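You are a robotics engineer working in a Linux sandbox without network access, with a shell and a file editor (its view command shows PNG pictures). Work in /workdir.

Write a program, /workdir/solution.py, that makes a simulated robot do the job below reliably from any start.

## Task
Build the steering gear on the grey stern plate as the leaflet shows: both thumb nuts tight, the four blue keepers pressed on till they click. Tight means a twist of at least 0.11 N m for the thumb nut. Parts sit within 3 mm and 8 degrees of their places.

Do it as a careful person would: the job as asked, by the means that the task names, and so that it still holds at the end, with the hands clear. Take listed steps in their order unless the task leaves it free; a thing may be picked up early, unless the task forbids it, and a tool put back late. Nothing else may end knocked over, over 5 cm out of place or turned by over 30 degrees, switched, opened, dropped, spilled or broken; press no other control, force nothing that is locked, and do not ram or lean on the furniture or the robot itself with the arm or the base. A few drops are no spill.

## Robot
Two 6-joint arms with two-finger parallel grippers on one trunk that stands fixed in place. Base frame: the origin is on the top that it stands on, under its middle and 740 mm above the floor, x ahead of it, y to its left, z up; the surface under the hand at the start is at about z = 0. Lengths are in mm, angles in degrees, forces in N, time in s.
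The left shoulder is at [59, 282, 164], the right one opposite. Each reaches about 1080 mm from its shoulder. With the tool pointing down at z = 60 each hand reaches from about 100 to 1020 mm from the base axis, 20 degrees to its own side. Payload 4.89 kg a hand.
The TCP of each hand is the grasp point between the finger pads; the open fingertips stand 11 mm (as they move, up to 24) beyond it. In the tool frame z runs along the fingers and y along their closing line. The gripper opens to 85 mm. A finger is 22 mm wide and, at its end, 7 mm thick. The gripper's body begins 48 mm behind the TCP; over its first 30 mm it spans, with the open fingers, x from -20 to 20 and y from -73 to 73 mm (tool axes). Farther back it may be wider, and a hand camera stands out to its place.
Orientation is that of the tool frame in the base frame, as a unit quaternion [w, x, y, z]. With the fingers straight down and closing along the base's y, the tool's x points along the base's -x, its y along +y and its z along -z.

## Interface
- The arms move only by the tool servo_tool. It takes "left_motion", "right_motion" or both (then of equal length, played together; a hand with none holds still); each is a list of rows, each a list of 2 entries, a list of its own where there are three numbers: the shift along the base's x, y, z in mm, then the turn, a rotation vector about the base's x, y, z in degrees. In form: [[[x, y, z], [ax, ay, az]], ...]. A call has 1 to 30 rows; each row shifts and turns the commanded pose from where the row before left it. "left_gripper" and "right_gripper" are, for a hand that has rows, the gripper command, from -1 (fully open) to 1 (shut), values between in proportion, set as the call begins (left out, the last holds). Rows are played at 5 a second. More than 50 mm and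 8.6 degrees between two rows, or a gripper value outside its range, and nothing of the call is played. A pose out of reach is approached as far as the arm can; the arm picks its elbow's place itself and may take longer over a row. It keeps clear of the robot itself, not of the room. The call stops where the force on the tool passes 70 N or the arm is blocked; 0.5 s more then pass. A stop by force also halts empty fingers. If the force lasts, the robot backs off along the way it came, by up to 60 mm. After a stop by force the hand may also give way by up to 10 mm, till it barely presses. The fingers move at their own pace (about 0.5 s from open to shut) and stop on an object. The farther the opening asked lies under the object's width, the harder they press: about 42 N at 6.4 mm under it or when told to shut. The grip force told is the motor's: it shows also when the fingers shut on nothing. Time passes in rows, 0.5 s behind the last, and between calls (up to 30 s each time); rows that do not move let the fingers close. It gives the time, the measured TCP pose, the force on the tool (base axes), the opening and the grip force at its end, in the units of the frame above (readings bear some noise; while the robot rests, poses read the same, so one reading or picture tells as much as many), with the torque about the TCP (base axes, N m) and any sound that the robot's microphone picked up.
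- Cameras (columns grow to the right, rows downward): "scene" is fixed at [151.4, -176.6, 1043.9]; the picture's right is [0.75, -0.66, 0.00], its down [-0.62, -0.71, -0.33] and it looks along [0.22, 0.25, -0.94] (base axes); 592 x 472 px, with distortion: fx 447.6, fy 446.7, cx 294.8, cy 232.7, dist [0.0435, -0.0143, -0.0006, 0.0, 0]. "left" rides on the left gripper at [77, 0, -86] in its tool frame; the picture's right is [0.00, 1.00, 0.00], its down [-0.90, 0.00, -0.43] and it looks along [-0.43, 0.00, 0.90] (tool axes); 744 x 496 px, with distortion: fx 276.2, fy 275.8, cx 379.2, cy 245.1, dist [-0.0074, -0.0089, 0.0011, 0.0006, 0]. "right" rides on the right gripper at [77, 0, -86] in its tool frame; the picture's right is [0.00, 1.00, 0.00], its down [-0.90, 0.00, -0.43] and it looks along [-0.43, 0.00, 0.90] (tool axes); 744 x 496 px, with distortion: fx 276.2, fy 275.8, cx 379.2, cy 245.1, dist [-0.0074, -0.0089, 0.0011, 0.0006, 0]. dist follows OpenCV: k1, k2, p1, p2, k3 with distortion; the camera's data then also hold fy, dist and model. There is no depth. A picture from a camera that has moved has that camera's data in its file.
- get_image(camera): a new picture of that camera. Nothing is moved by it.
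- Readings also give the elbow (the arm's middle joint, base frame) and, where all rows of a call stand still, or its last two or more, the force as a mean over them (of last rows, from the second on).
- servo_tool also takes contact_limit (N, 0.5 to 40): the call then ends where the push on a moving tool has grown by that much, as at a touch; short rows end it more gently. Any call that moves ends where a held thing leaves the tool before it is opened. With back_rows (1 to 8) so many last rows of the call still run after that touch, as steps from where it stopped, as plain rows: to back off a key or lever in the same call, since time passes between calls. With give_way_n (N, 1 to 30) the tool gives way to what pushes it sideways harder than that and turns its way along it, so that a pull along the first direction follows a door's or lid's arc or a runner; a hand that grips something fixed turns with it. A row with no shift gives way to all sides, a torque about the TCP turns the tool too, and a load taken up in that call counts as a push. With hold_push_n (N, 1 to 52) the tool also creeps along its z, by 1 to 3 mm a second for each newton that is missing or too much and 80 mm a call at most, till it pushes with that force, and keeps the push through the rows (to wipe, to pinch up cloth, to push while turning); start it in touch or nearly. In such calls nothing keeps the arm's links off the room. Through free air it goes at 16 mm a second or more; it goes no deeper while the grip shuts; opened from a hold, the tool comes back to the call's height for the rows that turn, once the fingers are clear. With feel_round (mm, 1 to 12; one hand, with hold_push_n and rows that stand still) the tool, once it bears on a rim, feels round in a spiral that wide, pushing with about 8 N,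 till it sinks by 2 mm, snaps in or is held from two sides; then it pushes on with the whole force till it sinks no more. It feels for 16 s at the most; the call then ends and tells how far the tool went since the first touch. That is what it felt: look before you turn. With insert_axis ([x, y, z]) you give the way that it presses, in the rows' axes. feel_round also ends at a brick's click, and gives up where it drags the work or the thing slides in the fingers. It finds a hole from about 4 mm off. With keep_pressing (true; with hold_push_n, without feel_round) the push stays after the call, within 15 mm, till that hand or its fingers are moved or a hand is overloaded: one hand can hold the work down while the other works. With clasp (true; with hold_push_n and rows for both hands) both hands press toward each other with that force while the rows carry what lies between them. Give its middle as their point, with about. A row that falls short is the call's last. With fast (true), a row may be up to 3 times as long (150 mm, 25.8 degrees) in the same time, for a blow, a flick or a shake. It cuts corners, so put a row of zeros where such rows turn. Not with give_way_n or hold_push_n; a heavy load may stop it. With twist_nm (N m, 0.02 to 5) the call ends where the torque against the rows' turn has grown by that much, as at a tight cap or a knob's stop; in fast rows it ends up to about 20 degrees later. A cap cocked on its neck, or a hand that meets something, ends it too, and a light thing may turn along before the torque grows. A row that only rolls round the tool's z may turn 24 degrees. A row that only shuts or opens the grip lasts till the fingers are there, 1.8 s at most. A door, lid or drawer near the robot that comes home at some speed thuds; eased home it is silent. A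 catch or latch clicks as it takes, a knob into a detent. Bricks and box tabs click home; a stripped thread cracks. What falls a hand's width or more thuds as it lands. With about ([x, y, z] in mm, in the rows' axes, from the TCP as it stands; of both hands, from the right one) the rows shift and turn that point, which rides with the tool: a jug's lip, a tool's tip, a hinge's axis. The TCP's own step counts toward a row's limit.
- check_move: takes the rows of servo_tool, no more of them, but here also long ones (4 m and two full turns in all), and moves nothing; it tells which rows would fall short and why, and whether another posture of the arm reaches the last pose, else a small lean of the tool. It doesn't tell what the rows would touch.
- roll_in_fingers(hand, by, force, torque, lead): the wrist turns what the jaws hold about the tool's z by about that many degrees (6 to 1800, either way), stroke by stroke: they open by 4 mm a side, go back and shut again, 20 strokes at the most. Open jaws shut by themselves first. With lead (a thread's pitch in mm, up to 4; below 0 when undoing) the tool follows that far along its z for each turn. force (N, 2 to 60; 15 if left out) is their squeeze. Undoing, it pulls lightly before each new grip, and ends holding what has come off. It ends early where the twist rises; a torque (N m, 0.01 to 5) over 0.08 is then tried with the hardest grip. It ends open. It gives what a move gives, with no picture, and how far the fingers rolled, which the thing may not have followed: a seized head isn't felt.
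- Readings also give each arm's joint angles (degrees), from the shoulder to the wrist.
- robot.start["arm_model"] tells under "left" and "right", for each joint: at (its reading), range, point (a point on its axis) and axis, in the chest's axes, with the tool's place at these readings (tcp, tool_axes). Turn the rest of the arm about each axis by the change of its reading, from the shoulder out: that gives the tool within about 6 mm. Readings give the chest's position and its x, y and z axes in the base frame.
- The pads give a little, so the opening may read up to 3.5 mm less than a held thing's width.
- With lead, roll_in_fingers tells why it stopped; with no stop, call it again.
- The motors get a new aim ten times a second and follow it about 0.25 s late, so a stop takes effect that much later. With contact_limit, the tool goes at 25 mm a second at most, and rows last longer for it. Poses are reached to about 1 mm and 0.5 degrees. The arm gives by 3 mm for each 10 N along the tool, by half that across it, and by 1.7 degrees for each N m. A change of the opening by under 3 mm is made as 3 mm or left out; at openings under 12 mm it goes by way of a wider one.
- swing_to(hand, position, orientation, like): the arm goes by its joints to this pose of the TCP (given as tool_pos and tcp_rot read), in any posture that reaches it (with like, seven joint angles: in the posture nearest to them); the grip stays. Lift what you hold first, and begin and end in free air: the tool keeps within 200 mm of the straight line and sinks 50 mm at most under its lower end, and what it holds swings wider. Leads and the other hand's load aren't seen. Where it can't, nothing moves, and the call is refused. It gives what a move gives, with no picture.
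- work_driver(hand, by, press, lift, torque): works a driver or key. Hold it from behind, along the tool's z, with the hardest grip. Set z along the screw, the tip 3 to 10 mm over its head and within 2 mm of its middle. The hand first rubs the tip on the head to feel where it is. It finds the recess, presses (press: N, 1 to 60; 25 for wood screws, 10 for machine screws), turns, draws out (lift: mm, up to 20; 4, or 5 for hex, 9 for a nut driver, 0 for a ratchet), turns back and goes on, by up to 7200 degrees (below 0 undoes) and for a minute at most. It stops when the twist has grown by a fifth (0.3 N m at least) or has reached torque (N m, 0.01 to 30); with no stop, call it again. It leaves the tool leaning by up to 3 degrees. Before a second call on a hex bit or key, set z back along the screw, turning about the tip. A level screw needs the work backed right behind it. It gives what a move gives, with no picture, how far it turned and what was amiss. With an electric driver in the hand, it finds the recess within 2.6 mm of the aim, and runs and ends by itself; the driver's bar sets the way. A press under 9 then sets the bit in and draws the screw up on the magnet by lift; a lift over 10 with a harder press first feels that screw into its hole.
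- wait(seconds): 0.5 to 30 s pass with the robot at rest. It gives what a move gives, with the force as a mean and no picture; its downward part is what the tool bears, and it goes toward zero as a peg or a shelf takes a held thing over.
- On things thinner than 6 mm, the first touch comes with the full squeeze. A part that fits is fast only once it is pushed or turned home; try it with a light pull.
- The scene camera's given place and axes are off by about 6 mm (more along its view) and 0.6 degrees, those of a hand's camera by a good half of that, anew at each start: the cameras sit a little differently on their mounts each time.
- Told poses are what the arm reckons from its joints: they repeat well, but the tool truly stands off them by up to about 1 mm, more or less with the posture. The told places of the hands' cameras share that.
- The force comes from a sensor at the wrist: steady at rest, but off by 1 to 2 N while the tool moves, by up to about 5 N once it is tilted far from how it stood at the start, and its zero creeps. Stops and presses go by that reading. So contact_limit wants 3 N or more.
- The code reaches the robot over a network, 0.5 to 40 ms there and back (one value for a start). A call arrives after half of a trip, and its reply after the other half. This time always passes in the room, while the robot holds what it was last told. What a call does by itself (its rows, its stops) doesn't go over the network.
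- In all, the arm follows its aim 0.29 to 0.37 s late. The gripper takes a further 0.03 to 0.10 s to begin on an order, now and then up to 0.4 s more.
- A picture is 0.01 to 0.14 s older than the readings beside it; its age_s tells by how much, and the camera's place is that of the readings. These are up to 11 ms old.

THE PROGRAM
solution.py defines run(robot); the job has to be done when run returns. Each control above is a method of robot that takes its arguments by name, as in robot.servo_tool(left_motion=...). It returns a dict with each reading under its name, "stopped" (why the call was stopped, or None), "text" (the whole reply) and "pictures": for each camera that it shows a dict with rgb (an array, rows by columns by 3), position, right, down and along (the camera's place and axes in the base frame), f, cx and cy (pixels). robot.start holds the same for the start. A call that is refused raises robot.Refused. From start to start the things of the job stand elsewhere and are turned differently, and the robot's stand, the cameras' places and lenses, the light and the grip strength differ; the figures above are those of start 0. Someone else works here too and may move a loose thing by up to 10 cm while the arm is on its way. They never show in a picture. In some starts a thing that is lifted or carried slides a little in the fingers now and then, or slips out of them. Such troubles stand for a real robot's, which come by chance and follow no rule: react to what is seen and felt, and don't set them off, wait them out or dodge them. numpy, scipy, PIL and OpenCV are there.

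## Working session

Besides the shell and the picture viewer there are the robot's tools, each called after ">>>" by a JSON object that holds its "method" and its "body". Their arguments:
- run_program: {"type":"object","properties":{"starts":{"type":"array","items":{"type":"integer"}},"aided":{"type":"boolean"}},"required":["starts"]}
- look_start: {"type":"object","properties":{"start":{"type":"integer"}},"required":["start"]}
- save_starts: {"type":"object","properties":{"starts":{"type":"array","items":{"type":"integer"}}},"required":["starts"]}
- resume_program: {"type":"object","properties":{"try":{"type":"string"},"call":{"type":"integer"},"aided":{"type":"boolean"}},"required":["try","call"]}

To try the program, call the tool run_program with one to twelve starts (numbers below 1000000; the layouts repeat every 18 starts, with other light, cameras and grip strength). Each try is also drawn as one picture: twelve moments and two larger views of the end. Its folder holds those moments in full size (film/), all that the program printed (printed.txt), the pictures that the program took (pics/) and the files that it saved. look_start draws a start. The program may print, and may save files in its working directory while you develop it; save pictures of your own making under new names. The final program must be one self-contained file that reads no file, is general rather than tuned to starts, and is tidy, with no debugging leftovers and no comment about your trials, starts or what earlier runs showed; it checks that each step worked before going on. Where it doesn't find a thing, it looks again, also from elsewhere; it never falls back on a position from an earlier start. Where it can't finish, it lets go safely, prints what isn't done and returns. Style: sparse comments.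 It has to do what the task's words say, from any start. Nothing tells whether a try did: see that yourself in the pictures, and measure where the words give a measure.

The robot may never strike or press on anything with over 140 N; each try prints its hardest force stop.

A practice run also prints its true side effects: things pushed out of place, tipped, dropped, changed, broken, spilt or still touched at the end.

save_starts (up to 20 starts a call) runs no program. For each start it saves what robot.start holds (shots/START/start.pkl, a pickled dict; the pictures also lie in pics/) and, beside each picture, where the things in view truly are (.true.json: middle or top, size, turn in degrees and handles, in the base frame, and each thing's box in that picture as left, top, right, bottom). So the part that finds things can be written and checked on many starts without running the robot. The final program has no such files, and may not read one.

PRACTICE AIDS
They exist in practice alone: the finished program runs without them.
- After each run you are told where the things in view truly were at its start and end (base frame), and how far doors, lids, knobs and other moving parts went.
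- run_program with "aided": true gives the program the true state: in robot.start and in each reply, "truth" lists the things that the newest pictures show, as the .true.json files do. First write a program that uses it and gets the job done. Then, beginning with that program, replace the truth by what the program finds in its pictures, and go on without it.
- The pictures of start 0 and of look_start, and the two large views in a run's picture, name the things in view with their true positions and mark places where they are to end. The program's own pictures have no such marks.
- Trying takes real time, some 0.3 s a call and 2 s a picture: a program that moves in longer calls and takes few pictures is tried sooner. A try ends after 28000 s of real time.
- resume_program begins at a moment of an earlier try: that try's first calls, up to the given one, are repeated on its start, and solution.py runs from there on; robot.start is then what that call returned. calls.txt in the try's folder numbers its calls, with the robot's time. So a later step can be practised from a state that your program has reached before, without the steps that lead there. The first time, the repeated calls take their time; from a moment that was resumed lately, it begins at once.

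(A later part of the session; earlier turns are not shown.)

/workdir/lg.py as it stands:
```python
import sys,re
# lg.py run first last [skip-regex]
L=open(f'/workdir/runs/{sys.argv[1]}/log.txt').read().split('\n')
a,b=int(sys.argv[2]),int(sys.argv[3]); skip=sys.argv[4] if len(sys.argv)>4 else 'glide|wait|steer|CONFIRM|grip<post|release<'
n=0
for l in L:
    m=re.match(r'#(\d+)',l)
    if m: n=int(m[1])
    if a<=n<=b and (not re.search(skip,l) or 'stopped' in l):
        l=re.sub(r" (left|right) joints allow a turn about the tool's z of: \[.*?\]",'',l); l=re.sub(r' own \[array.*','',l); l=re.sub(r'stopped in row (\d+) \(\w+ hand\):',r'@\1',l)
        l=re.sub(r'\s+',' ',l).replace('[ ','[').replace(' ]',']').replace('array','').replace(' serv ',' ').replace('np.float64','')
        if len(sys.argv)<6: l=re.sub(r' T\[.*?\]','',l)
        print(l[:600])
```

```bash
cd /workdir && python3 lg.py 025_start17 1160 1800 'glide|wait|steer|CONFIRM|grip<post|release<|follow|tap_in|FIND|TRUTH|withdraw' | cut -c1-260 | head -190
```

```text
#1160 1732s r feel<push_home p[-41.58 -9.01 91.16] F[0.3 -0.1 0.] g9.2/31.6 
#1161 1733s r feel<push_home p[-41.28 -8.61 90.86] F[-0.5 0.2 0.4] g9.2/31.5 @5 TOUCH
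#1162 1734s r push_home<insert p[-41.18 -8.61 90.86] F[-0.3 0.2 0.] g9.2/32.3 
#1163 1735s r grip<release p[-41.18 -8.61 90.86] F[0. 0. -0.4] g18.1/0.0 
MEASURE m83 tie bar 0.95 at [-40.05 0.95 68.31] moved [-0.02 -0.11 0.26] [0.21 -0.72 -0.14] tilt 0.9 sup [(([-0.1 , 50.14, 63.67]), (-2.7)), (([-0.65, -49.97, 64.14]), (-1.6))]
STEP fit the drag link call 1169 t 1739.7 cpu 181
PICK drag link at [84.72 0.19 12.07] left lean 1/0 score 0.73 tip [10. 0. -1.] to [-70.6 -11.33 66.63] cpu 184
#1170 1744s l grip<take p[12.18 77. 124.01] F[-1.3 -1. -1.4] g18.1/0.1 
#1183 1764s l feel<take p[84.28 -10.25 37.92] F[-0.9 -0.3 0.9] g18.1/0.0 
#1184 1766s l feel<take p[84.47 -10.34 34.42] F[-0.6 -0.3 0.9] g18.1/0.1 
#1185 1767s l grip<take p[84.46 -10.34 34.32] F[-0.7 -0.4 0.9] g9.2/31.5 
MEASURE m86 drag link 0.9 at [-70.51 -10.81 95.81] moved [0.16 0.54 0.6] [-0.09 0.57 -0.06] tilt 0.9 sup [(([-0.72, -49.99, 64.31]), (-1.4)), (([-99.75, 25.56, 63.94]), (-0.7))]
MEASURE m87 drag link 0.88 at [-70.65 -11.74 83.97] moved [-0.03 -0.09 0.29] [-0.35 0.63 0.11] tilt 0.7 sup [(([-0.77, -49.98, 64.28]), (-1.4)), (([-99.68, 25.57, 63.96]), (-0.8))]
#1207 1802s l hook_on<insert p[-71.22 -24.36 98.35] F[-0.8 -0.6 0.4] g8.9/31.9 
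#1208 1804s l feel<push_home p[-71.06 -24.34 89.95] F[-0.7 -0.3 1.1] g8.9/32.5 
#1209 1806s l feel<push_home p[-71.37 -24.43 87.65] F[-0.9 -0.4 2.2] g8.9/31.3 @6 TOUCH
#1210 1807s l push_home<insert p[-71.37 -24.43 87.75] F[-1. -0.5 1.8] g8.9/31.8 
#1211 1808s l grip<release p[-71.37 -24.43 87.65] F[-0.7 -0.7 1.2] g18.1/0.0 
MEASURE m88 drag link 0.91 at [-70.64 -12.63 66.33] moved [0.02 0.07 0.51] [0.74 0.24 -0.2] tilt 3.1 sup [(([-1.79, -50.02, 65.]), (0.4)), (([-100.12, 25.63, 64.57]), (-0.3))]
STEP fit the keeper call 1217 t 1812.5 cpu 188
SHOVE keeper [72.87 89.15 6.29]
#1218 1814s r grip<shove p[-9.39 54.88 133.47] F[0.7 -1.5 -1.] g0.0/25.3 
#1223 1827s r feel<shove p[51.77 78.59 25.73] F[0.1 0.3 0.1] g0.0/25.8 
#1224 1832s r feel<shove p[100.65 127.81 24.92] F[0. -0.3 -0.4] g0.0/26.1 
#1225 1835s r shove<shove p[51.67 79.29 25.53] F[0.6 -0.1 -0.4] g0.0/26.1 
#1226 1839s r shove<shove p[52.24 78.99 100.23] F[0.4 -0.2 -0.9] g0.0/25.4 
PICK keeper at [98.61 95.91 -0.85] left lean 0/0 score 0.87 tip [0. 0. 3.6] to [-40.27 50.75 72.96] cpu 197
#1245 1868s l grip<take p[96.23 66.19 173.37] F[-1. -0.7 0.3] g22.7/0.0 
#1255 1880s l feel<take p[98.71 95.88 30.33] F[-0.4 -0.7 1.1] g22.7/0.0 
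#1256 1881s l feel<take p[98.99 95.99 26.43] F[-0.9 -0.4 0.9] g22.7/0.1 
#1257 1882s l grip<take p[98.99 95.99 26.33] F[-1. -0.4 1.] g13.5/31.4 
MEASURE m92 keeper 0.91 at [-40.45 52.32 97.01] moved [-0.51 1.78 0.78] [-0.48 0.73 0.11] tilt 0.9 sup [(([-0.05, 49.59, 63.69]), (-1.4))]
MEASURE m93 keeper 0.9 at [-39.61 50.79 85.83] moved [-0.05 -0.08 0.22] [0.3 0.22 0.] tilt 0.2 sup [(([-0.16, 49.54, 63.79]), (-1.5))]
#1276 1907s l feel<push_home p[-40.32 49.44 101.1] F[-1.9 -1. 1.9] g13.5/31.7 @10 TOUCH
#1277 1908s l push_home<insert p[-40.32 49.34 101.1] F[-1.9 -0.6 1.9] g13.5/32.3 
#1278 1908s l grip<release p[-40.32 49.44 101.1] F[-1. -0.6 0.7] g22.4/0.0 
MEASURE m94 keeper 0.92 at [-40.07 51.08 74.6] moved [0.04 0.14 0.37] [0.9 -0.77 0.01] tilt 1.3 sup [(([-0.46, 49.7 , 63.59]), (-1.8))]
STEP fit the keeper call 1284 t 1912.9 cpu 199
PICK keeper at [73.75 -266.45 -1.57] right lean 1/0 score 0.87 tip [0. 0. 3.6] to [-42.51 -50.3 71.51] cpu 201
#1285 1916s r grip<take p[52.28 41.92 125.93] F[0.3 -1.8 -1.5] g22.7/0.2 
#1295 1926s r feel<take p[74.7 -267.21 29.48] F[0.5 -0.5 -0.5] g22.7/0.1 
#1296 1928s r feel<take p[74.58 -267.1 25.48] F[0. 0. -0.3] g22.7/0.0 
#1297 1929s r grip<take p[74.58 -267.1 25.48] F[-0.1 0. -0.6] g14.0/31.3 
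MEASURE m97 keeper 0.87 at [-42.81 -52.37 95.98] moved [-0.51 -1.58 1.08] [-0.52 0.56 -0.01] tilt 0.8 sup [(([-2.01, -50.03, 64.67]), (0.3))]
MEASURE m98 keeper 0.81 at [-44.06 -49.95 83.46] moved [0.02 -0.05 -0.17] [-1.08 1.31 -0.11] tilt 3.9 sup [(([-1.94, -50.08, 64.64]), (0.1))]
MEASURE m99 keeper 0.81 at [-43.48 -49.81 83.44] moved [0.21 0.13 0.05] [0.58 -0.64 0.07] tilt 5.9 sup [(([-1.95, -50.04, 64.61]), (0.1))]
#1325 1969s r feel<push_home p[-45.33 -47.73 98.67] F[-0.1 0.4 0.5] g14.0/31.3 @10 TOUCH
#1326 1970s r push_home<insert p[-45.33 -47.73 98.77] F[-0.4 0.2 0.5] g14.0/31.9 
#1327 1971s r grip<release p[-45.33 -47.73 98.67] F[0.2 -0.1 -0.7] g22.7/0.1 heard: snap
MEASURE m100 keeper 0.87 at [-43.44 -49.63 72.43] moved [0.07 -0.02 0.2] [0.31 -0.62 0.1] tilt 5.7 sup [(([-2.04, -50.03, 64.76]), (-0.7))]
STEP fit the keeper call 1333 t 1975.7 cpu 204
#1334 1978s r grip<take p[-48.96 -47.43 133.19] F[0.1 -0.1 -0.9] g25.9/0.2 
#1346 1990s r feel<take p[-4.75 -49.11 95.07] F[0.2 0.3 0.] g25.9/0.1 
#1347 1991s r feel<take p[-4.36 -50. 91.26] F[0.3 1. -0.3] g25.9/0.0 
#1348 1992s r grip<take p[-4.36 -49.9 91.46] F[0.5 0.8 0.5] g15.9/32.2 
#1349 1994s r straighten<in_line p[1.64 -49.9 91.83] F[-4. -1.1 0.7] g15.9/31.8 
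#1350 1995s r feel<straighten p[1.53 -49.8 91.03] F[-4.7 1.2 2.8] g15.9/31.7 
#1351 1996s r straighten<in_line p[1.53 -49.8 91.13] F[-0.5 0. -0.5] g15.9/31.4 
#1352 1997s r grip<release p[1.53 -49.8 91.03] F[0.3 -0.1 -0.6] g24.3/0.2 
REVIEW r103 4 ser 0.84 [-100. 40. 12.1] nut 0.83 [-100. -1. 52.] nut 0.78 [-99.9 81.2 51.8] bus 0.82 [-0.2 49.9 36.9] bus 0.82 [0.4 -50. 35.8] red 0.87 [-0.2 49.9 63.9] y-1.1 t1.2 gre 0.83 [0.3 -50. 63.6] y0.2 t1.4 hor 0.88 [-99.9 25.6 64.3] y0.4 t2.9 tie 0.92
PICK keeper at [124.41 -126.8 -1.03] right lean 0/0 score 0.87 tip [0. 0. 3.6] to [-69.86 -50.31 72.35] cpu 211
#1377 2038s r grip<take p[-25.99 -197.29 419.78] F[-1.3 0.8 -0.1] g24.3/0.0 
#1389 2051s r feel<take p[124.96 -126.4 30.11] F[0.3 -0.5 -0.1] g24.3/0.1 
#1390 2052s r feel<take p[124.84 -126.39 25.71] F[0.3 -0.3 -0.4] g24.3/0.0 
#1391 2053s r grip<take p[124.84 -126.29 25.61] F[0.1 0. -0.3] g13.5/32.0 
MEASURE m106 keeper 0.86 at [-70.29 -51.91 95.98] moved [-0.89 -0.96 0.52] [0.5 -0.31 0.01] tilt 0.7 sup [(([0.69, -50.04, 63.8]), (-0.2))]
MEASURE m107 keeper 0.84 at [-69.85 -49.51 84.07] moved [0.11 -0.13 -0.34] [-0.41 0.2 -0.01] tilt 1.9 sup [(([1.09, -49.8 , 64.48]), (0.1))]
#1413 2081s r feel<push_home p[-70.5 -47.56 104.8] F[-3.4 -0.2 1.6] g13.5/31.9 @4 TOUCH
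#1414 2082s r push_home<insert p[-70.6 -47.56 105.] F[-0.3 0. 0.3] g13.5/31.3 
MEASURE m108 keeper 0.81 at [-69.9 -49.19 89.78] moved [0.17 0. -0.] [-0.61 -0.9 0.02] tilt 3.9 sup [(([0.31, -49.65, 65.09]), (0.1))]
MEASURE m109 keeper 0.8 at [-71.03 -49.44 82.52] moved [-0.18 -0.21 0.14] [-0.4 0.9 -0.04] tilt 3.7 sup [(([0.58, -49.63, 65.27]), (0.1))]
MEASURE m110 keeper 0.8 at [-70.73 -49.24 81.31] moved [0.23 0.28 0.08] [1.32 -0.4 0.11] tilt 4.9 sup [(([0.65, -49.7 , 65.47]), (-0.0))]
MEASURE m111 keeper 0.78 at [-70.7 -48.88 81.31] moved [0.08 0.25 -0.08] [-1.17 0.73 -0.13] tilt 5.8 sup [(([0.47, -49.57, 65.41]), (0.2))]
MEASURE m112 keeper 0.79 at [-71.5 -49.72 81.17] moved [-0.14 -0.32 -0.] [-1.38 1.01 -0.13] tilt 4.8 sup [(([0.18, -49.61, 65.09]), (0.1))]
#1443 2109s r feel<push_home p[-73.13 -48.34 98.11] F[-1.1 -0.3 0.3] g13.5/31.3 @9 TOUCH
#1444 2110s r push_home<insert p[-73.13 -48.34 98.11] F[-1.7 -0.1 0.3] g13.5/32.0 
#1445 2111s r grip<release p[-73.13 -48.34 98.01] F[-0.1 0.1 -0.2] g22.4/0.1 
MEASURE m113 keeper 0.88 at [-71.29 -49.1 70.77] moved [-0.12 -0.18 -0.18] [0.68 0.13 0.18] tilt 4.2 sup [(([0.05, -50.23, 65.09]), (-1.5))]
STEP fit the keeper call 1451 t 2115.1 cpu 217
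PICK keeper at [250.58 247.76 0.08] left lean 32/30 score 0.33 tip [3.22 -1.86 6.17] to [118.87 143.96 2.35] cpu 220
#1452 2120s l grip<take p[28.64 -99.25 144.25] F[-1.4 -1.3 -0.5] g22.4/0.0 
#1462 2132s l feel<take p[241.46 253.12 29.85] F[-0.5 -0.3 2.1] g22.4/0.0 
#1463 2134s l feel<take p[243.54 252.83 26.53] F[-0.4 -0.4 1.8] g22.4/0.1 
#1464 2135s l grip<take p[243.55 252.83 26.73] F[-0.6 -0.6 2.3] g14.0/31.8 
#1469 2143s l feel<lay_down p[110.74 143.36 38.4] F[-0.7 -0.3 2.3] g14.0/31.7 
#1470 2147s l feel<lay_down p[110.58 143.69 27.5] F[-0.5 -0.4 2.9] g14.0/31.7 @14 TOUCH
#1471 2148s l lay_down<fetch p[110.68 143.69 27.5] F[-0.3 -0.2 2.7] g14.0/31.8 
#1472 2149s l grip<release p[110.68 143.69 27.4] F[-0.3 -0.4 2.3] g22.4/0.1 
PICK keeper at [119.39 144.87 -0.54] left lean 1/0 score 0.87 tip [0. 0. 3.6] to [-69.45 25.88 72.68] cpu 224
#1491 2173s l grip<take p[142.21 120.6 173.08] F[-2.1 -0.7 0.1] g22.4/0.0 
PRINT Trouble while trying to fit the keeper: the keeper isn't where it was
STEP fit the keeper call 1505 t 2191.9 cpu 225
REVIEW r119 4 ser 0.85 [-100.1 39.9 12.1] nut 0.82 [-100.2 -1. 52.] nut 0.80 [-100. 81.3 51.8] bus 0.80 [-0.2 49.7 35.6] bus 0.80 [-0.3 -50.1 36.3] red 0.88 [-0.2 50. 63.8] y-1.0 t0.7 gre 0.85 [-1. -50.1 64.2] y-0.9 t4.0 hor 0.86 [-100. 25.7 64.3] y0.4 t2.8 ti
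STEP fit the keeper call 1526 t 2223.4 cpu 230
PICK keeper at [74.08 95.39 -0.54] left lean 3/0 score 0.86 tip [0. 0. 3.6] to [-69.5 25.93 72.71] cpu 234
#1543 2248s l grip<take p[143.41 121.31 172.68] F[-1.6 -0.8 0.5] g22.4/0.1 
#1553 2259s l feel<take p[73.31 94.17 30.35] F[-0.5 -0.8 0.9] g22.4/0.1 
#1554 2261s l feel<take p[73.89 94.28 26.55] F[-0.9 -0.8 1.] g22.4/0.1 
#1555 2262s l grip<take p[73.89 94.28 26.55] F[-0.8 -0.7 1.1] g14.0/31.7 
MEASURE m123 keeper 0.86 at [-69.91 27.27 96.74] moved [-0.4 1.5 1.07] [-2.69 2.69 0.09] tilt 3.7 sup [(([-99.86, 25.73, 64.24]), (0.1))]
MEASURE m124 keeper 0.83 at [-68.52 25.21 84.85] moved [-0.17 -0.35 -0.07] [-0.7 -0.13 0.11] tilt 1.7 sup [(([-99.83, 25.71, 64.35]), (0.6))]
#1575 2291s l feel<push_home p[-68.42 22.44 100.46] F[-0.8 -0.8 2.4] g14.0/31.6 @10 TOUCH
#1576 2292s l push_home<insert p[-68.42 22.44 100.56] F[-1. -0.9 2.3] g14.0/31.6 
#1577 2293s l grip<release p[-68.42 22.44 100.46] F[-0.8 -0.7 1.2] g23.5/0.1 
MEASURE m125 keeper 0.92 at [-69.02 25.61 74.28] moved [-0.13 0.37 0.5] [0.63 1.87 -0.04] tilt 3.8 sup [(([-99.86, 25.72, 64.39]), (-0.0))]
STEP press the keeper on call 1583 t 2297.7 cpu 237
#1584 2301s l grip<press_on p[-68.84 20.64 135.46] F[-0.4 -0.7 0.] g0.0/25.8 
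#1585 2302s r grip<press_on p[22.39 17.41 126.41] F[0.5 -1.8 -1.7] g0.0/25.9 
MEASURE m126 keeper 0.94 at [-39.59 51.08 74.89] moved [0.16 0.26 -0.08] [-0.74 0.66 -0.3] tilt 2.5 sup [(([-0.02, 50.18, 63.75]), (-0.2))]
#1600 2331s l feel<press_on p[8.41 52.74 107.46] F[-0.4 -1.3 0.4] g0.0/25.3 @9 TOUCH
#1601 2332s l bear<press_on p[8.41 52.74 107.36] F[-0.1 0. 8.4] g0.0/21.8 
#1602 2333s l bear<press_on p[8.51 52.54 107.16] F[-2.4 4.1 23.9] g0.0/22.2 
#1603 2334s l bear<press_on p[8.5 52.64 107.06] F[-3.2 1.9 29.9] g0.0/22.0 
#1604 2335s r press_on<in_line p[-44.26 48.01 118.53] F[-0.7 0.3 -0.2] g0.0/26.3 
#1606 2337s r press_on<in_line p[-44.27 47.72 116.83] F[-1.1 0.4 -0.4] g0.0/25.4 
#1608 2339s r press_on<in_line p[-44.18 47.62 115.32] F[-1.1 0.1 -0.7] g0.0/26.5 
#1610 2341s r press_on<in_line p[-44.38 47.42 114.72] F[-0.5 0.1 0.1] g0.0/21.6 
#1612 2343s r press_on<in_line p[-44.48 47.42 114.33] F[-1. 0.2 3.6] g0.0/22.0 
#1614 2345s r press_on<in_line p[-44.68 47.83 114.13] F[-1.1 -0.4 5.6] g0.0/22.0 
#1616 2347s r press_on<in_line p[-44.78 47.93 113.93] F[-1.7 0.1 8.] g0.0/22.0 
#1618 2349s r press_on<in_line p[-44.79 47.73 112.93] F[-2.3 -1.5 9.3] g0.0/22.3 heard: snap
#1620 2352s r press_on<in_line p[-43.86 47.81 119.52] F[-0.3 0.1 -0.9] g0.0/26.1 
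#1621 2354s r press_on<in_line p[-64.27 30.91 155.98] F[-0.5 0.7 -1.3] g0.0/26.2 
#1622 2356s l press_on<in_line p[8.22 53.23 110.07] F[-0.6 -0.9 -1.] g0.0/25.8 
#1623 2357s l press_on<in_line p[27.9 69.74 147.71] F[-1.2 -1.1 -1.3] g0.0/25.3 
MEASURE m127 keeper 0.94 at [-40.16 50.9 73.7] moved [-0.56 -0.18 -1.19] [-0.13 0.53 0.03] tilt 2.0 sup [(([-0.1 , 50.34, 63.78]), (0.1))]
STEP press the keeper on call 1627 t 2359.5 cpu 241
#1628 2362s l grip<press_on p[28.1 69.84 147.71] F[-1.1 -1.2 -1.2] g0.0/26.1 
#1629 2363s r grip<press_on p[-64.07 31.11 155.98] F[-1. 0.5 -1.1] g0.0/25.7 
MEASURE m128 keeper 0.92 at [-44.17 -49.54 71.61] moved [-2.22 -0.06 -1.51] [-0. -1.25 -0.25] tilt 6.1 sup [(([-2.16, -50.3 , 65.18]), (-0.7))]
#1641 2380s r feel<press_on p[2.52 -54.45 108.52] F[0.6 -1.5 -0.8] g0.0/25.8 @9 TOUCH
#1642 2382s r bear<press_on p[3.12 -53.74 108.12] F[2.2 -1.9 4.] g0.0/25.9 
#1643 2383s r bear<press_on p[5.12 -54.04 107.41] F[3.5 -6.8 19.] g0.0/21.9 
#1644 2384s r bear<press_on p[5.32 -54.24 107.3] F[2.9 -6.3 25.5] g0.0/21.6 
#1645 2385s l press_on<in_line p[-49.13 -46.4 114.58] F[0.1 -0.3 1.4] g0.0/25.3 
#1647 2387s l press_on<in_line p[-49.23 -46.4 114.28] F[0.4 -0.5 3.9] g0.0/21.9 
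#1649 2389s l press_on<in_line p[-49.43 -46.49 113.58] F[0. -0.3 6.2] g0.0/22.2 
#1651 2391s l press_on<in_line p[-49.63 -46.29 113.19] F[-2.2 -0.5 9.1] g0.0/22.0 
#1653 2393s l press_on<in_line p[-50.14 -46.19 112.79] F[-1.3 0.1 9.8] g0.0/22.1 
#1655 2395s l press_on<in_line p[-50.34 -46.49 112.09] F[-3.7 0.2 12.7] g0.0/22.2 
#1657 2397s l press_on<in_line p[-51.04 -46.29 111.29] F[-2.7 0.4 13.3] g0.0/21.7 
#1659 2399s l press_on<in_line p[-51.25 -46.29 110.79] F[-3.8 -0.1 15.] g0.0/22.1 
#1661 2402s l press_on<in_line p[-51.95 -46.38 109.7] F[-1.8 0.6 15.6] g0.0/22.2 
#1663 2404s l press_on<in_line p[-51.95 -46.38 109.7] F[-3. 0.4 17.8] g0.0/22.1 
#1665 2406s l press_on<in_line p[-52.35 -46.38 109.4] F[-1.4 1.1 21.3] g0.0/22.1 
#1667 2408s l press_on<in_line p[-52.35 -46.18 109.3] F[-3.9 0.6 22.3] g0.0/21.9 
#1669 2410s l press_on<in_line p[-53.06 -46.68 108.6] F[-3. 2. 25.5] g0.0/22.1 
#1671 2414s l press_on<in_line p[-49.02 -47. 115.08] F[0. -0.7 0.8] g0.0/26.1 
#1672 2415s l press_on<in_line p[-68.95 -29.6 152.33] F[0.2 -0.5 0.7] g0.0/25.5 
#1673 2418s r press_on<in_line p[2.64 -54.56 112.42] F[0.1 -1.6 -1.9] g0.0/25.5 
#1674 2419s r press_on<in_line p[15.63 -77.65 149.29] F[0.1 -1.4 -1.9] g0.0/25.9 
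MEASURE m129 keeper 0.93 at [-43.78 -50.47 71.86] moved [0.39 -0.94 0.26] [0.49 -0.14 0.81] tilt 6.4 sup [(([-2.14, -50.49, 65.02]), (-0.3))]
PRINT Trouble while trying to press the keeper on: the keeper hasn't clicked on
STEP press the keeper on call 1684 t 2428.7 cpu 243
REVIEW r130 4 ser 0.85 [-100.1 40. 12.1] nut 0.81 [-100.1 -1. 52.] nut 0.79 [-100. 81.4 51.8] bus 0.80 [-0.3 49.6 36.2] bus 0.80 [-1.1 -50. 36.9] red 0.87 [-0.3 50. 63.8] y-0.7 t0.8 gre 0.86 [-2.3 -50.5 64.3] y-0.2 t6.4 hor 0.88 [-100. 25.7 64.4] y-0.2 t3.0 ti
STEP press the keeper on call 1701 t 2450.8 cpu 245
#1702 2454s r grip<take p[24.46 -92.61 173.21] F[0.6 -1.4 -1.7] g24.8/0.1 
#1714 2471s r feel<take p[-5.74 -51.52 96.37] F[0.1 0. -0.6] g24.8/0.1 
#1715 2472s r feel<take p[-4.86 -51.2 92.06] F[-0.5 -0.2 -0.8] g24.8/0.1 
#1716 2473s r grip<take p[-4.86 -51.2 92.26] F[-0.4 0.2 -0.2] g15.9/31.2 
#1717 2475s r straighten<in_line p[1.84 -49.9 93.03] F[-3.4 0.5 -1.1] g15.9/31.8 
#1718 2477s r feel<straighten p[2.14 -50. 91.73] F[-0.8 -0.3 -0.5] g15.9/31.4 @5 TOUCH
#1719 2477s r straighten<in_line p[2.04 -49.9 91.73] F[-0.3 0. -0.8] g15.9/31.8 
#1720 2478s r grip<release p[2.04 -50. 91.73] F[-0.1 -0.4 -0.7] g24.3/0.0 
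REVIEW r133 4 ser 0.85 [-100.1 40. 12.1] nut 0.82 [-100. -1.1 52.] nut 0.80 [-100. 81.4 51.7] bus 0.81 [-0.2 49.9 35.5] bus 0.82 [0.4 -50.2 35.8] red 0.86 [-0.3 50. 63.8] y1.0 t1.0 gre 0.85 [0.3 -50.1 63.4] y0.4 t1.1 hor 0.88 [-100. 25.6 64.4] y-0.1 t3.0 tie 0
#1744 2511s l grip<press_on p[-47.28 -1.44 166.8] F[-1. -0.7 0.1] g0.0/25.9 
#1745 2513s r grip<press_on p[40.94 -308.97 418.75] F[-0.9 1.5 -0.7] g0.0/26.4 
MEASURE m134 keeper 0.94 at [-40.22 -50.13 74.59] moved [-0.19 0.19 0.02] [-0.25 0.67 -0.07] tilt 1.7 sup [(([0.73, -49.37, 63.58]), (0.6))]
#1757 2529s l feel<press_on p[8.34 -45.76 107.2] F[-1.2 -0.2 0.8] g0.0/25.7 @9 TOUCH
#1758 2530s l bear<press_on p[8.24 -45.76 107.1] F[0. 0.6 5.2] g0.0/22.0 
#1759 2532s l bear<press_on p[8.43 -45.86 106.8] F[-3. 5.9 24.3] g0.0/22.2 
#1760 2532s l bear<press_on p[8.53 -45.96 106.8] F[-3.1 6.3 26.8] g0.0/21.9 
#1761 2534s r press_on<in_line p[-44.23 -53.18 117.75] F[-1.6 0. -0.6] g0.0/26.0 
#1763 2536s r press_on<in_line p[-44.24 -53.18 116.25] F[-1. 0.1 -0.3] g0.0/25.6 
#1765 2538s r press_on<in_line p[-44.35 -52.98 114.85] F[-0.8 0.1 -1.] g0.0/22.0 
#1767 2540s r press_on<in_line p[-44.35 -52.98 114.65] F[-0.9 0.3 0.9] g0.0/21.8 
#1769 2542s r press_on<in_line p[-44.45 -52.98 114.45] F[-0.9 -0.2 4.2] g0.0/21.7 
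#1771 2544s r press_on<in_line p[-44.65 -53.08 114.06] F[-0.8 0.5 6.2] g0.0/22.3 
#1773 2546s r press_on<in_line p[-44.75 -52.97 113.96] F[-0.5 0.3 8.5] g0.0/22.1 
#1775 2548s r press_on<in_line p[-44.85 -52.97 113.56] F[-2.6 0. 13.1] g0.0/21.8 
#1777 2550s r press_on<in_line p[-45.16 -52.77 113.16] F[-2.7 -0.2 13.5] g0.0/22.5 
#1779 2552s r press_on<in_line p[-45.46 -52.87 112.86] F[-3.3 -0.6 15.9] g0.0/22.3 
#1781 2554s r press_on<in_line p[-45.56 -52.77 112.76] F[-3.4 -1. 18.9] g0.0/22.2 
#1783 2556s r press_on<in_line p[-46.06 -52.97 112.26] F[-4. -0.1 23.1] g0.0/22.1 
#1785 2560s r press_on<in_line p[-44.03 -52.89 118.55] F[-0.9 0.5 -1.] g0.0/25.9 
#1786 2561s r press_on<in_line p[-63.94 -70.09 155.51] F[-1. -0.3 -1.4] g0.0/25.8 
#1787 2564s l press_on<in_line p[7.25 -45.97 110.7] F[-1. -0.8 -0.4] g0.0/25.8 
#1788 2565s l press_on<in_line p[20.33 -23.27 147.7] F[-0.9 -1. -0.9] g0.0/25.7 
MEASURE m135 keeper 0.91 at [-41.95 -50.7 73.2] moved [-1.73 -0.58 -1.4] [-0.06 -1.29 -0.13] tilt 2.9 sup [(([-0.33, -49.82, 63.94]), (0.6))]
PRINT Trouble while trying to press the keeper on: the keeper hasn't clicked on
```

```bash
cd /workdir && cat src/e_arm.py; for r in runs/02[1-5]_start*; do echo $r $(grep -c "heard: snap" $r/log.txt) $(grep "heard:" $r/log.txt | grep -v press_on | sed -E 's/.* (serv|wait) ([^ ]*) .*heard: (.*)/\2:\3/' | sort | uniq -c | tr '\n' ' '); done
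```

```text
# ---------------------------------------------------------------- arms

UPPER_ARM, FOREARM, WRIST_OFFSET, WRIST_LINK, TOOL_LENGTH = 425.0, 392.2, 133.3, 99.7, 242.0
CAMERA = Pose((77, 0, -86), np.array([[0, 1, 0], [-0.903, 0, -0.43], [-0.43, 0, 0.903]]).T)
STILL = [[0, 0, 0], [0, 0, 0]]
STIFFNESS = np.array([6.7, 6.7, 3.4])


def upright(yaw):
    return rot(Z, yaw) @ DOWN


def stepped(pose, row):
    return pose.turned(spin(np.radians(row[1]))).shifted(row[0])


class Arm:
    """One arm: its kinematics, its commanded and measured pose, and its plain moves."""

    def __init__(self, robot, side):
        self.robot, self.side = robot, side
        model = robot.start["arm_model"][side]
        self.base = np.add(model["point"][0], robot.start["chest position"])
        self.limits = np.delete(np.array(model["range"], float), 2, 0) + (4, -4)
        self.limits[4] = (18, 162)
        self.mirror = np.diag([1.0, 1.0 if side == "left" else -1.0, 1.0])
        self.mount = Mount()
        self.held = self.grasp = self.taken = None
        self.width, self.pinch, self.booked, self.clicked = 0.0, 0.0, [], False
        self.read(robot.start)
        self.aim = self.at
        self.opening = self.gap

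    def read(self, reply):
        side = self.side
        w, x, y, z = reply[side + "_tcp_rot"]
        self.at = Pose(reply[side + "_tool_pos"] + self.mount.bias, Rotation.from_quat([x, y, z, w]).as_matrix())
        self.force = np.array(reply[side + "_force"], float)
        self.gap = float(reply[side + "_finger_gap"])
        self.clicked |= bool(re.search("heard.*(snap|click)", reply["text"]))
        if self.held:
            self.held.pose = self.at @ self.grasp
        return reply

    def joints(self, pose, strict=True):
        """Joint angles for a tool pose with the elbow up, or None; if strict, well inside their limits."""
        R = self.mirror @ pose.R @ self.mirror
        wrist = self.mirror @ (pose.p - self.base) - TOOL_LENGTH * R[:, 2]
        out = np.hypot(*wrist[:2])
        if out < WRIST_OFFSET + (40 if strict else 20):
            return None
        q1 = -heading(wrist) - np.degrees(np.arcsin(WRIST_OFFSET / out))
        back = rot(Z, q1)
        wrist, R = back @ wrist, back @ R
        q5 = 90 + np.degrees(np.arcsin(np.clip(R[1, 2], -1, 1)))
        pitch = np.arctan2(-R[0, 2], -R[2, 2])
        x, z = wrist[0] - WRIST_LINK * np.cos(pitch), wrist[2] + WRIST_LINK * np.sin(pitch)
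        bend = (x * x + z * z - UPPER_ARM ** 2 - FOREARM ** 2) / (2 * UPPER_ARM * FOREARM)
        if abs(bend) > (0.95 if strict else 0.99):
            return None
        q3 = np.arccos(bend)
        q2 = np.arctan2(x, z) - np.arctan2(FOREARM * np.sin(q3), UPPER_ARM + FOREARM * bend)
        q6 = heading((rot(X, 90 - q5) @ spin(-Y * pitch) @ R @ DOWN)[:, 0])
        q = np.array([wrap(q1), *np.degrees([q2, q3, q2 + q3 - pitch]), q5, q6])
        slack = -2.0 if strict else 3.5
        return q if ((q > self.limits[:, 0] - slack) & (q < self.limits[:, 1] + slack)).all() else None

    def forward(self, q):
        """The tool pose at joint angles, and balls (x, y, z, radius) that cover the arm's links."""
        a, b, pitch = np.radians([q[1], q[1] + q[2], q[1] + q[2] - q[3]])
        elbow = UPPER_ARM * np.array([np.sin(a), 0, np.cos(a)])
        first = elbow + FOREARM * np.array([np.sin(b), 0, np.cos(b)])
        second = first - Y * WRIST_OFFSET
        link = np.array([np.cos(pitch), 0, -np.sin(pitch)])
        third = second + WRIST_LINK * link
        R = spin(Y * pitch) @ rot(X, q[4] - 90) @ rot(Z, q[5]) @ DOWN
        tool = R[:, 2]
        rods = ((-Z * 120, Z * 20, 64, 3), (-Y * 60, -Y * 150, 62, 2), (-Y * 138, elbow - Y * 138, 50, 8),
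                (elbow - Y * 150, elbow, 62, 3), (elbow, first, 44, 8), (first + Y * 25, second, 44, 4),
                (second - 25 * link, third, 44, 3), (third - 25 * tool, third + 130 * tool, 42, 5))
        turn = self.mirror @ rot(Z, -q[0])
        balls = np.vstack([np.c_[np.linspace(start, end, count) @ turn.T + self.base, np.full(count, radius)]
                           for start, end, radius, count in rods])
        return Pose(turn @ (third + TOOL_LENGTH * tool) + self.base, turn @ R @ self.mirror), balls

    def rows(self, poses, step=45.0, turn=8.3):
        """Rows through the poses, in tenths of a millimetre and of a degree."""
        rows, last = [], self.aim
        for pose in poses:
            distance, swing = last.gap_to(pose)
            for left in range(int(max(1, np.ceil(distance / step - 0.1), np.ceil(swing / turn - 0.01))), 0, -1):
                row = np.round([(pose.p - last.p) / left, np.degrees(rotvec(pose.R @ last.R.T)) / left], 1)
                last = stepped(last, row)
                rows.append(row.tolist())
        return rows

    def allowed(self, poses):
        """Whether the robot itself would let the tool pass through these poses."""
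        poses = [poses[i] for i in np.unique(np.linspace(0, len(poses) - 1, 26).round().astype(int))]
        try:
            reply = self.robot.check_move(**{self.side + "_motion": self.rows(poses, 2000, 160)})
        except self.robot.Refused:
            return False
        return "fall short" not in reply["text"]

    def play(self, rows, gap=None, **options):
        """Plays rows, keeping track of the commanded pose; tells why they were stopped, if they were."""
        if gap is not None:
            self.opening = gap
            options[self.side + "_gripper"] = float(np.clip(1 - gap / 42.6, -1, 1))
        for i in range(0, len(rows), 30):
            part = rows[i:i + 30]
            stopped = self.read(self.robot.servo_tool(**{self.side + "_motion": part}, **options))["stopped"]
            if stopped:
                line = np.sum([row[0] for row in part], axis=0)
                rest = self.at.p - self.aim.p
                if "row's line" in stopped and line.any() and np.linalg.norm(np.cross(rest, unit(line))) < 2:
                    turning = np.any([row[1] for row in part]) and self.aim.gap_to(self.at)[1] > 0.5
                    self.aim = Pose(self.aim.p + unit(line) * (rest @ unit(line)), self.at.R if turning else self.aim.R)
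                else:
                    self.aim = self.at
                return stopped
            self.aim = functools.reduce(stepped, part, self.aim)
        return None

    def move(self, *poses, step=45.0, turn=8.3, gap=None, **options):
        return self.play(self.rows(poses, step, turn), gap, **options)

    def glide(self, *poses, **options):
        """A move through free air that has to arrive."""
        stopped = self.move(*poses, **options)
        off, askew = self.aim.gap_to(self.at)
        if not stopped and (off > 1.5 or askew > 1):
            self.rest()
            off, askew = self.aim.gap_to(self.at)
        if stopped or off > 3 or askew > 2:
            self.aim = self.at
            raise Trouble(f"the {self.side} arm didn't arrive: {stopped}")
        blend = spin(0.25 * rotvec(self.at.R @ self.aim.R.T))
        self.aim = self.aim.turned(blend).shifted(0.25 * (self.at.p - self.aim.p))

    def follow(self, route):
        """Glides along a route; where it meets something, it goes back a little the way it came."""
        route = [self.aim, *route]
        try:
            self.glide(*route[1:], step=28 if self.held else 45)
        except Trouble as trouble:
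            if "left the tool" not in str(trouble):
                reached = np.argmin([sum(pose.gap_to(self.at)) for pose in route])
                self.move(*(route[:reached][::-1][:3] or route[:1]), step=15, turn=3)
            raise

    def rest(self, seconds=0.5):
        return self.read(self.robot.wait(seconds=seconds))

    def grip(self, gap):
        self.play([STILL], gap)

    def holds(self):
        return max(1.0, self.width - 5) < self.gap < self.width + 2.5

    def zigzag(self):
        """Shifts that come down on a place from side to side, which keeps the joints from sticking short of it."""
        across = unit(np.cross(Z, self.aim.p - self.base))
        return [side * across + up * Z for side, up in ((2, 6), (-1.5, 4.5), (1, 3), (-0.6, 1.5), (0, 0))]

    def steer(self, poses):
        """Goes through the poses, and once more if the last was missed."""
        self.glide(*poses, step=8, turn=3)
        error = (poses[-1].p - self.at.p) * (1, 1, 0)
        if np.linalg.norm(error) > 0.25:
            self.glide(*[pose.shifted(0.6 * error) for pose in poses], step=8, turn=3)

    def roll(self, degrees, pace, gap, shift=(0, 0, 0), **options):
        """Sets the fingers, then turns the upright tool clockwise; tells whether a twist stopped it, and how far it got."""
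        first, start = np.clip(degrees, -min(pace, 8), min(pace, 8)), self.aim
        count = int(np.ceil(abs(degrees - first) / pace))
        rows = [STILL, [np.round(shift, 1).tolist(), [0, 0, round(-first, 1)]]]
        rows += [[[0, 0, 0], [0, 0, round((first - degrees) / count, 1)]] for _ in range(count)]
        stopped = self.play(rows, gap, **options) or ""
        if stopped and not re.search("torque grew|left the tool", stopped):
            raise Trouble(f"the {self.side} arm was stopped: {stopped}")
        return "torque grew" in stopped, degrees / 2 + wrap(heading(start.R[:, 0]) - heading(self.at.R[:, 0]) - degrees / 2)

    def feel(self, shift, step, limit):
        """Moves straight on till the push has grown by limit; tells whether it has."""
        stopped = self.move(self.aim.shifted(shift), step=step, contact_limit=limit)
        if stopped and "as much as was asked" not in stopped:
            raise Trouble(f"the {self.side} arm was stopped: {stopped}")
        return bool(stopped)

    def bear(self, zero, push):
        """Shifts the aim so that the tool, which touches something, pushes with about this force."""
        R = self.aim.R
        self.move(self.aim.shifted(R @ ((push + self.force - zero) @ R / STIFFNESS)), step=2)

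    def bodies(self):
        return gripper_at(self.at, self.gap)

    def balls(self, q, gap=None):
        """Balls that cover the arm's links, its hand and what that holds."""
        pose, links = self.forward(q)
        h = (self.opening if gap is None else gap) / 2
        tip = tip_reach(2 * h)
        hand = [(0, side * y, z, r) for side in (1, -1)
                for y, z, r in ((h + 4, tip - 7, 15), (h + 9, tip - 29, 17), (h + 15, tip - 55, 25), (42, -80, 32))]
        hand += [(0, 0, -66, 29), (80, 0, -105, 29), (50, 0, -113, 23), (-43, 0, -101, 30)]
        if self.held:
            hand += [(*self.grasp(ball[:3]), ball[3]) for ball in self.held.shape.balls]
        hand = np.array(hand)
        return np.vstack([links, np.c_[pose(hand[:, :3]), hand[:, 3]]])
runs/021_start0 4
runs/021_start1 4
runs/021_start2 0
runs/021_start3 0
runs/021_start4 4
runs/021_start5 4 1 glide<travel:thud
runs/021_start6 4
runs/021_start7 4
runs/021_start8 4
runs/022_start10 0 1 glide<follow:thud
runs/022_start11 4
runs/022_start12 4 1 glide<follow:thud
runs/022_start13 4
runs/022_start14 4
runs/022_start15 4 1 glide<follow:thud
runs/022_start16 4
runs/022_start17 4
runs/022_start9 4
runs/023_start36 4
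runs/023_start37 4
runs/023_start38 4
runs/023_start39 4
runs/023_start40 4
runs/023_start41 4
runs/023_start42 4
runs/023_start44 4
runs/023_start46 4
runs/024_start36 0
runs/025_start11 4 1 follow<travel:thud
runs/025_start12 4 5 follow<travel:thud 1 glide<follow:thud
runs/025_start13 0 1 follow<travel:thud
runs/025_start14 4 3 follow<travel:thud
runs/025_start15 0 1 follow<travel:thud
runs/025_start16 0 1 follow<travel:thud
runs/025_start17 2 1 follow<travel:thud 1 grip<release:snap
runs/025_start7 4 5 follow<travel:thud
runs/025_start9 4 2 follow<travel:thud 1 glide<follow:thud
```

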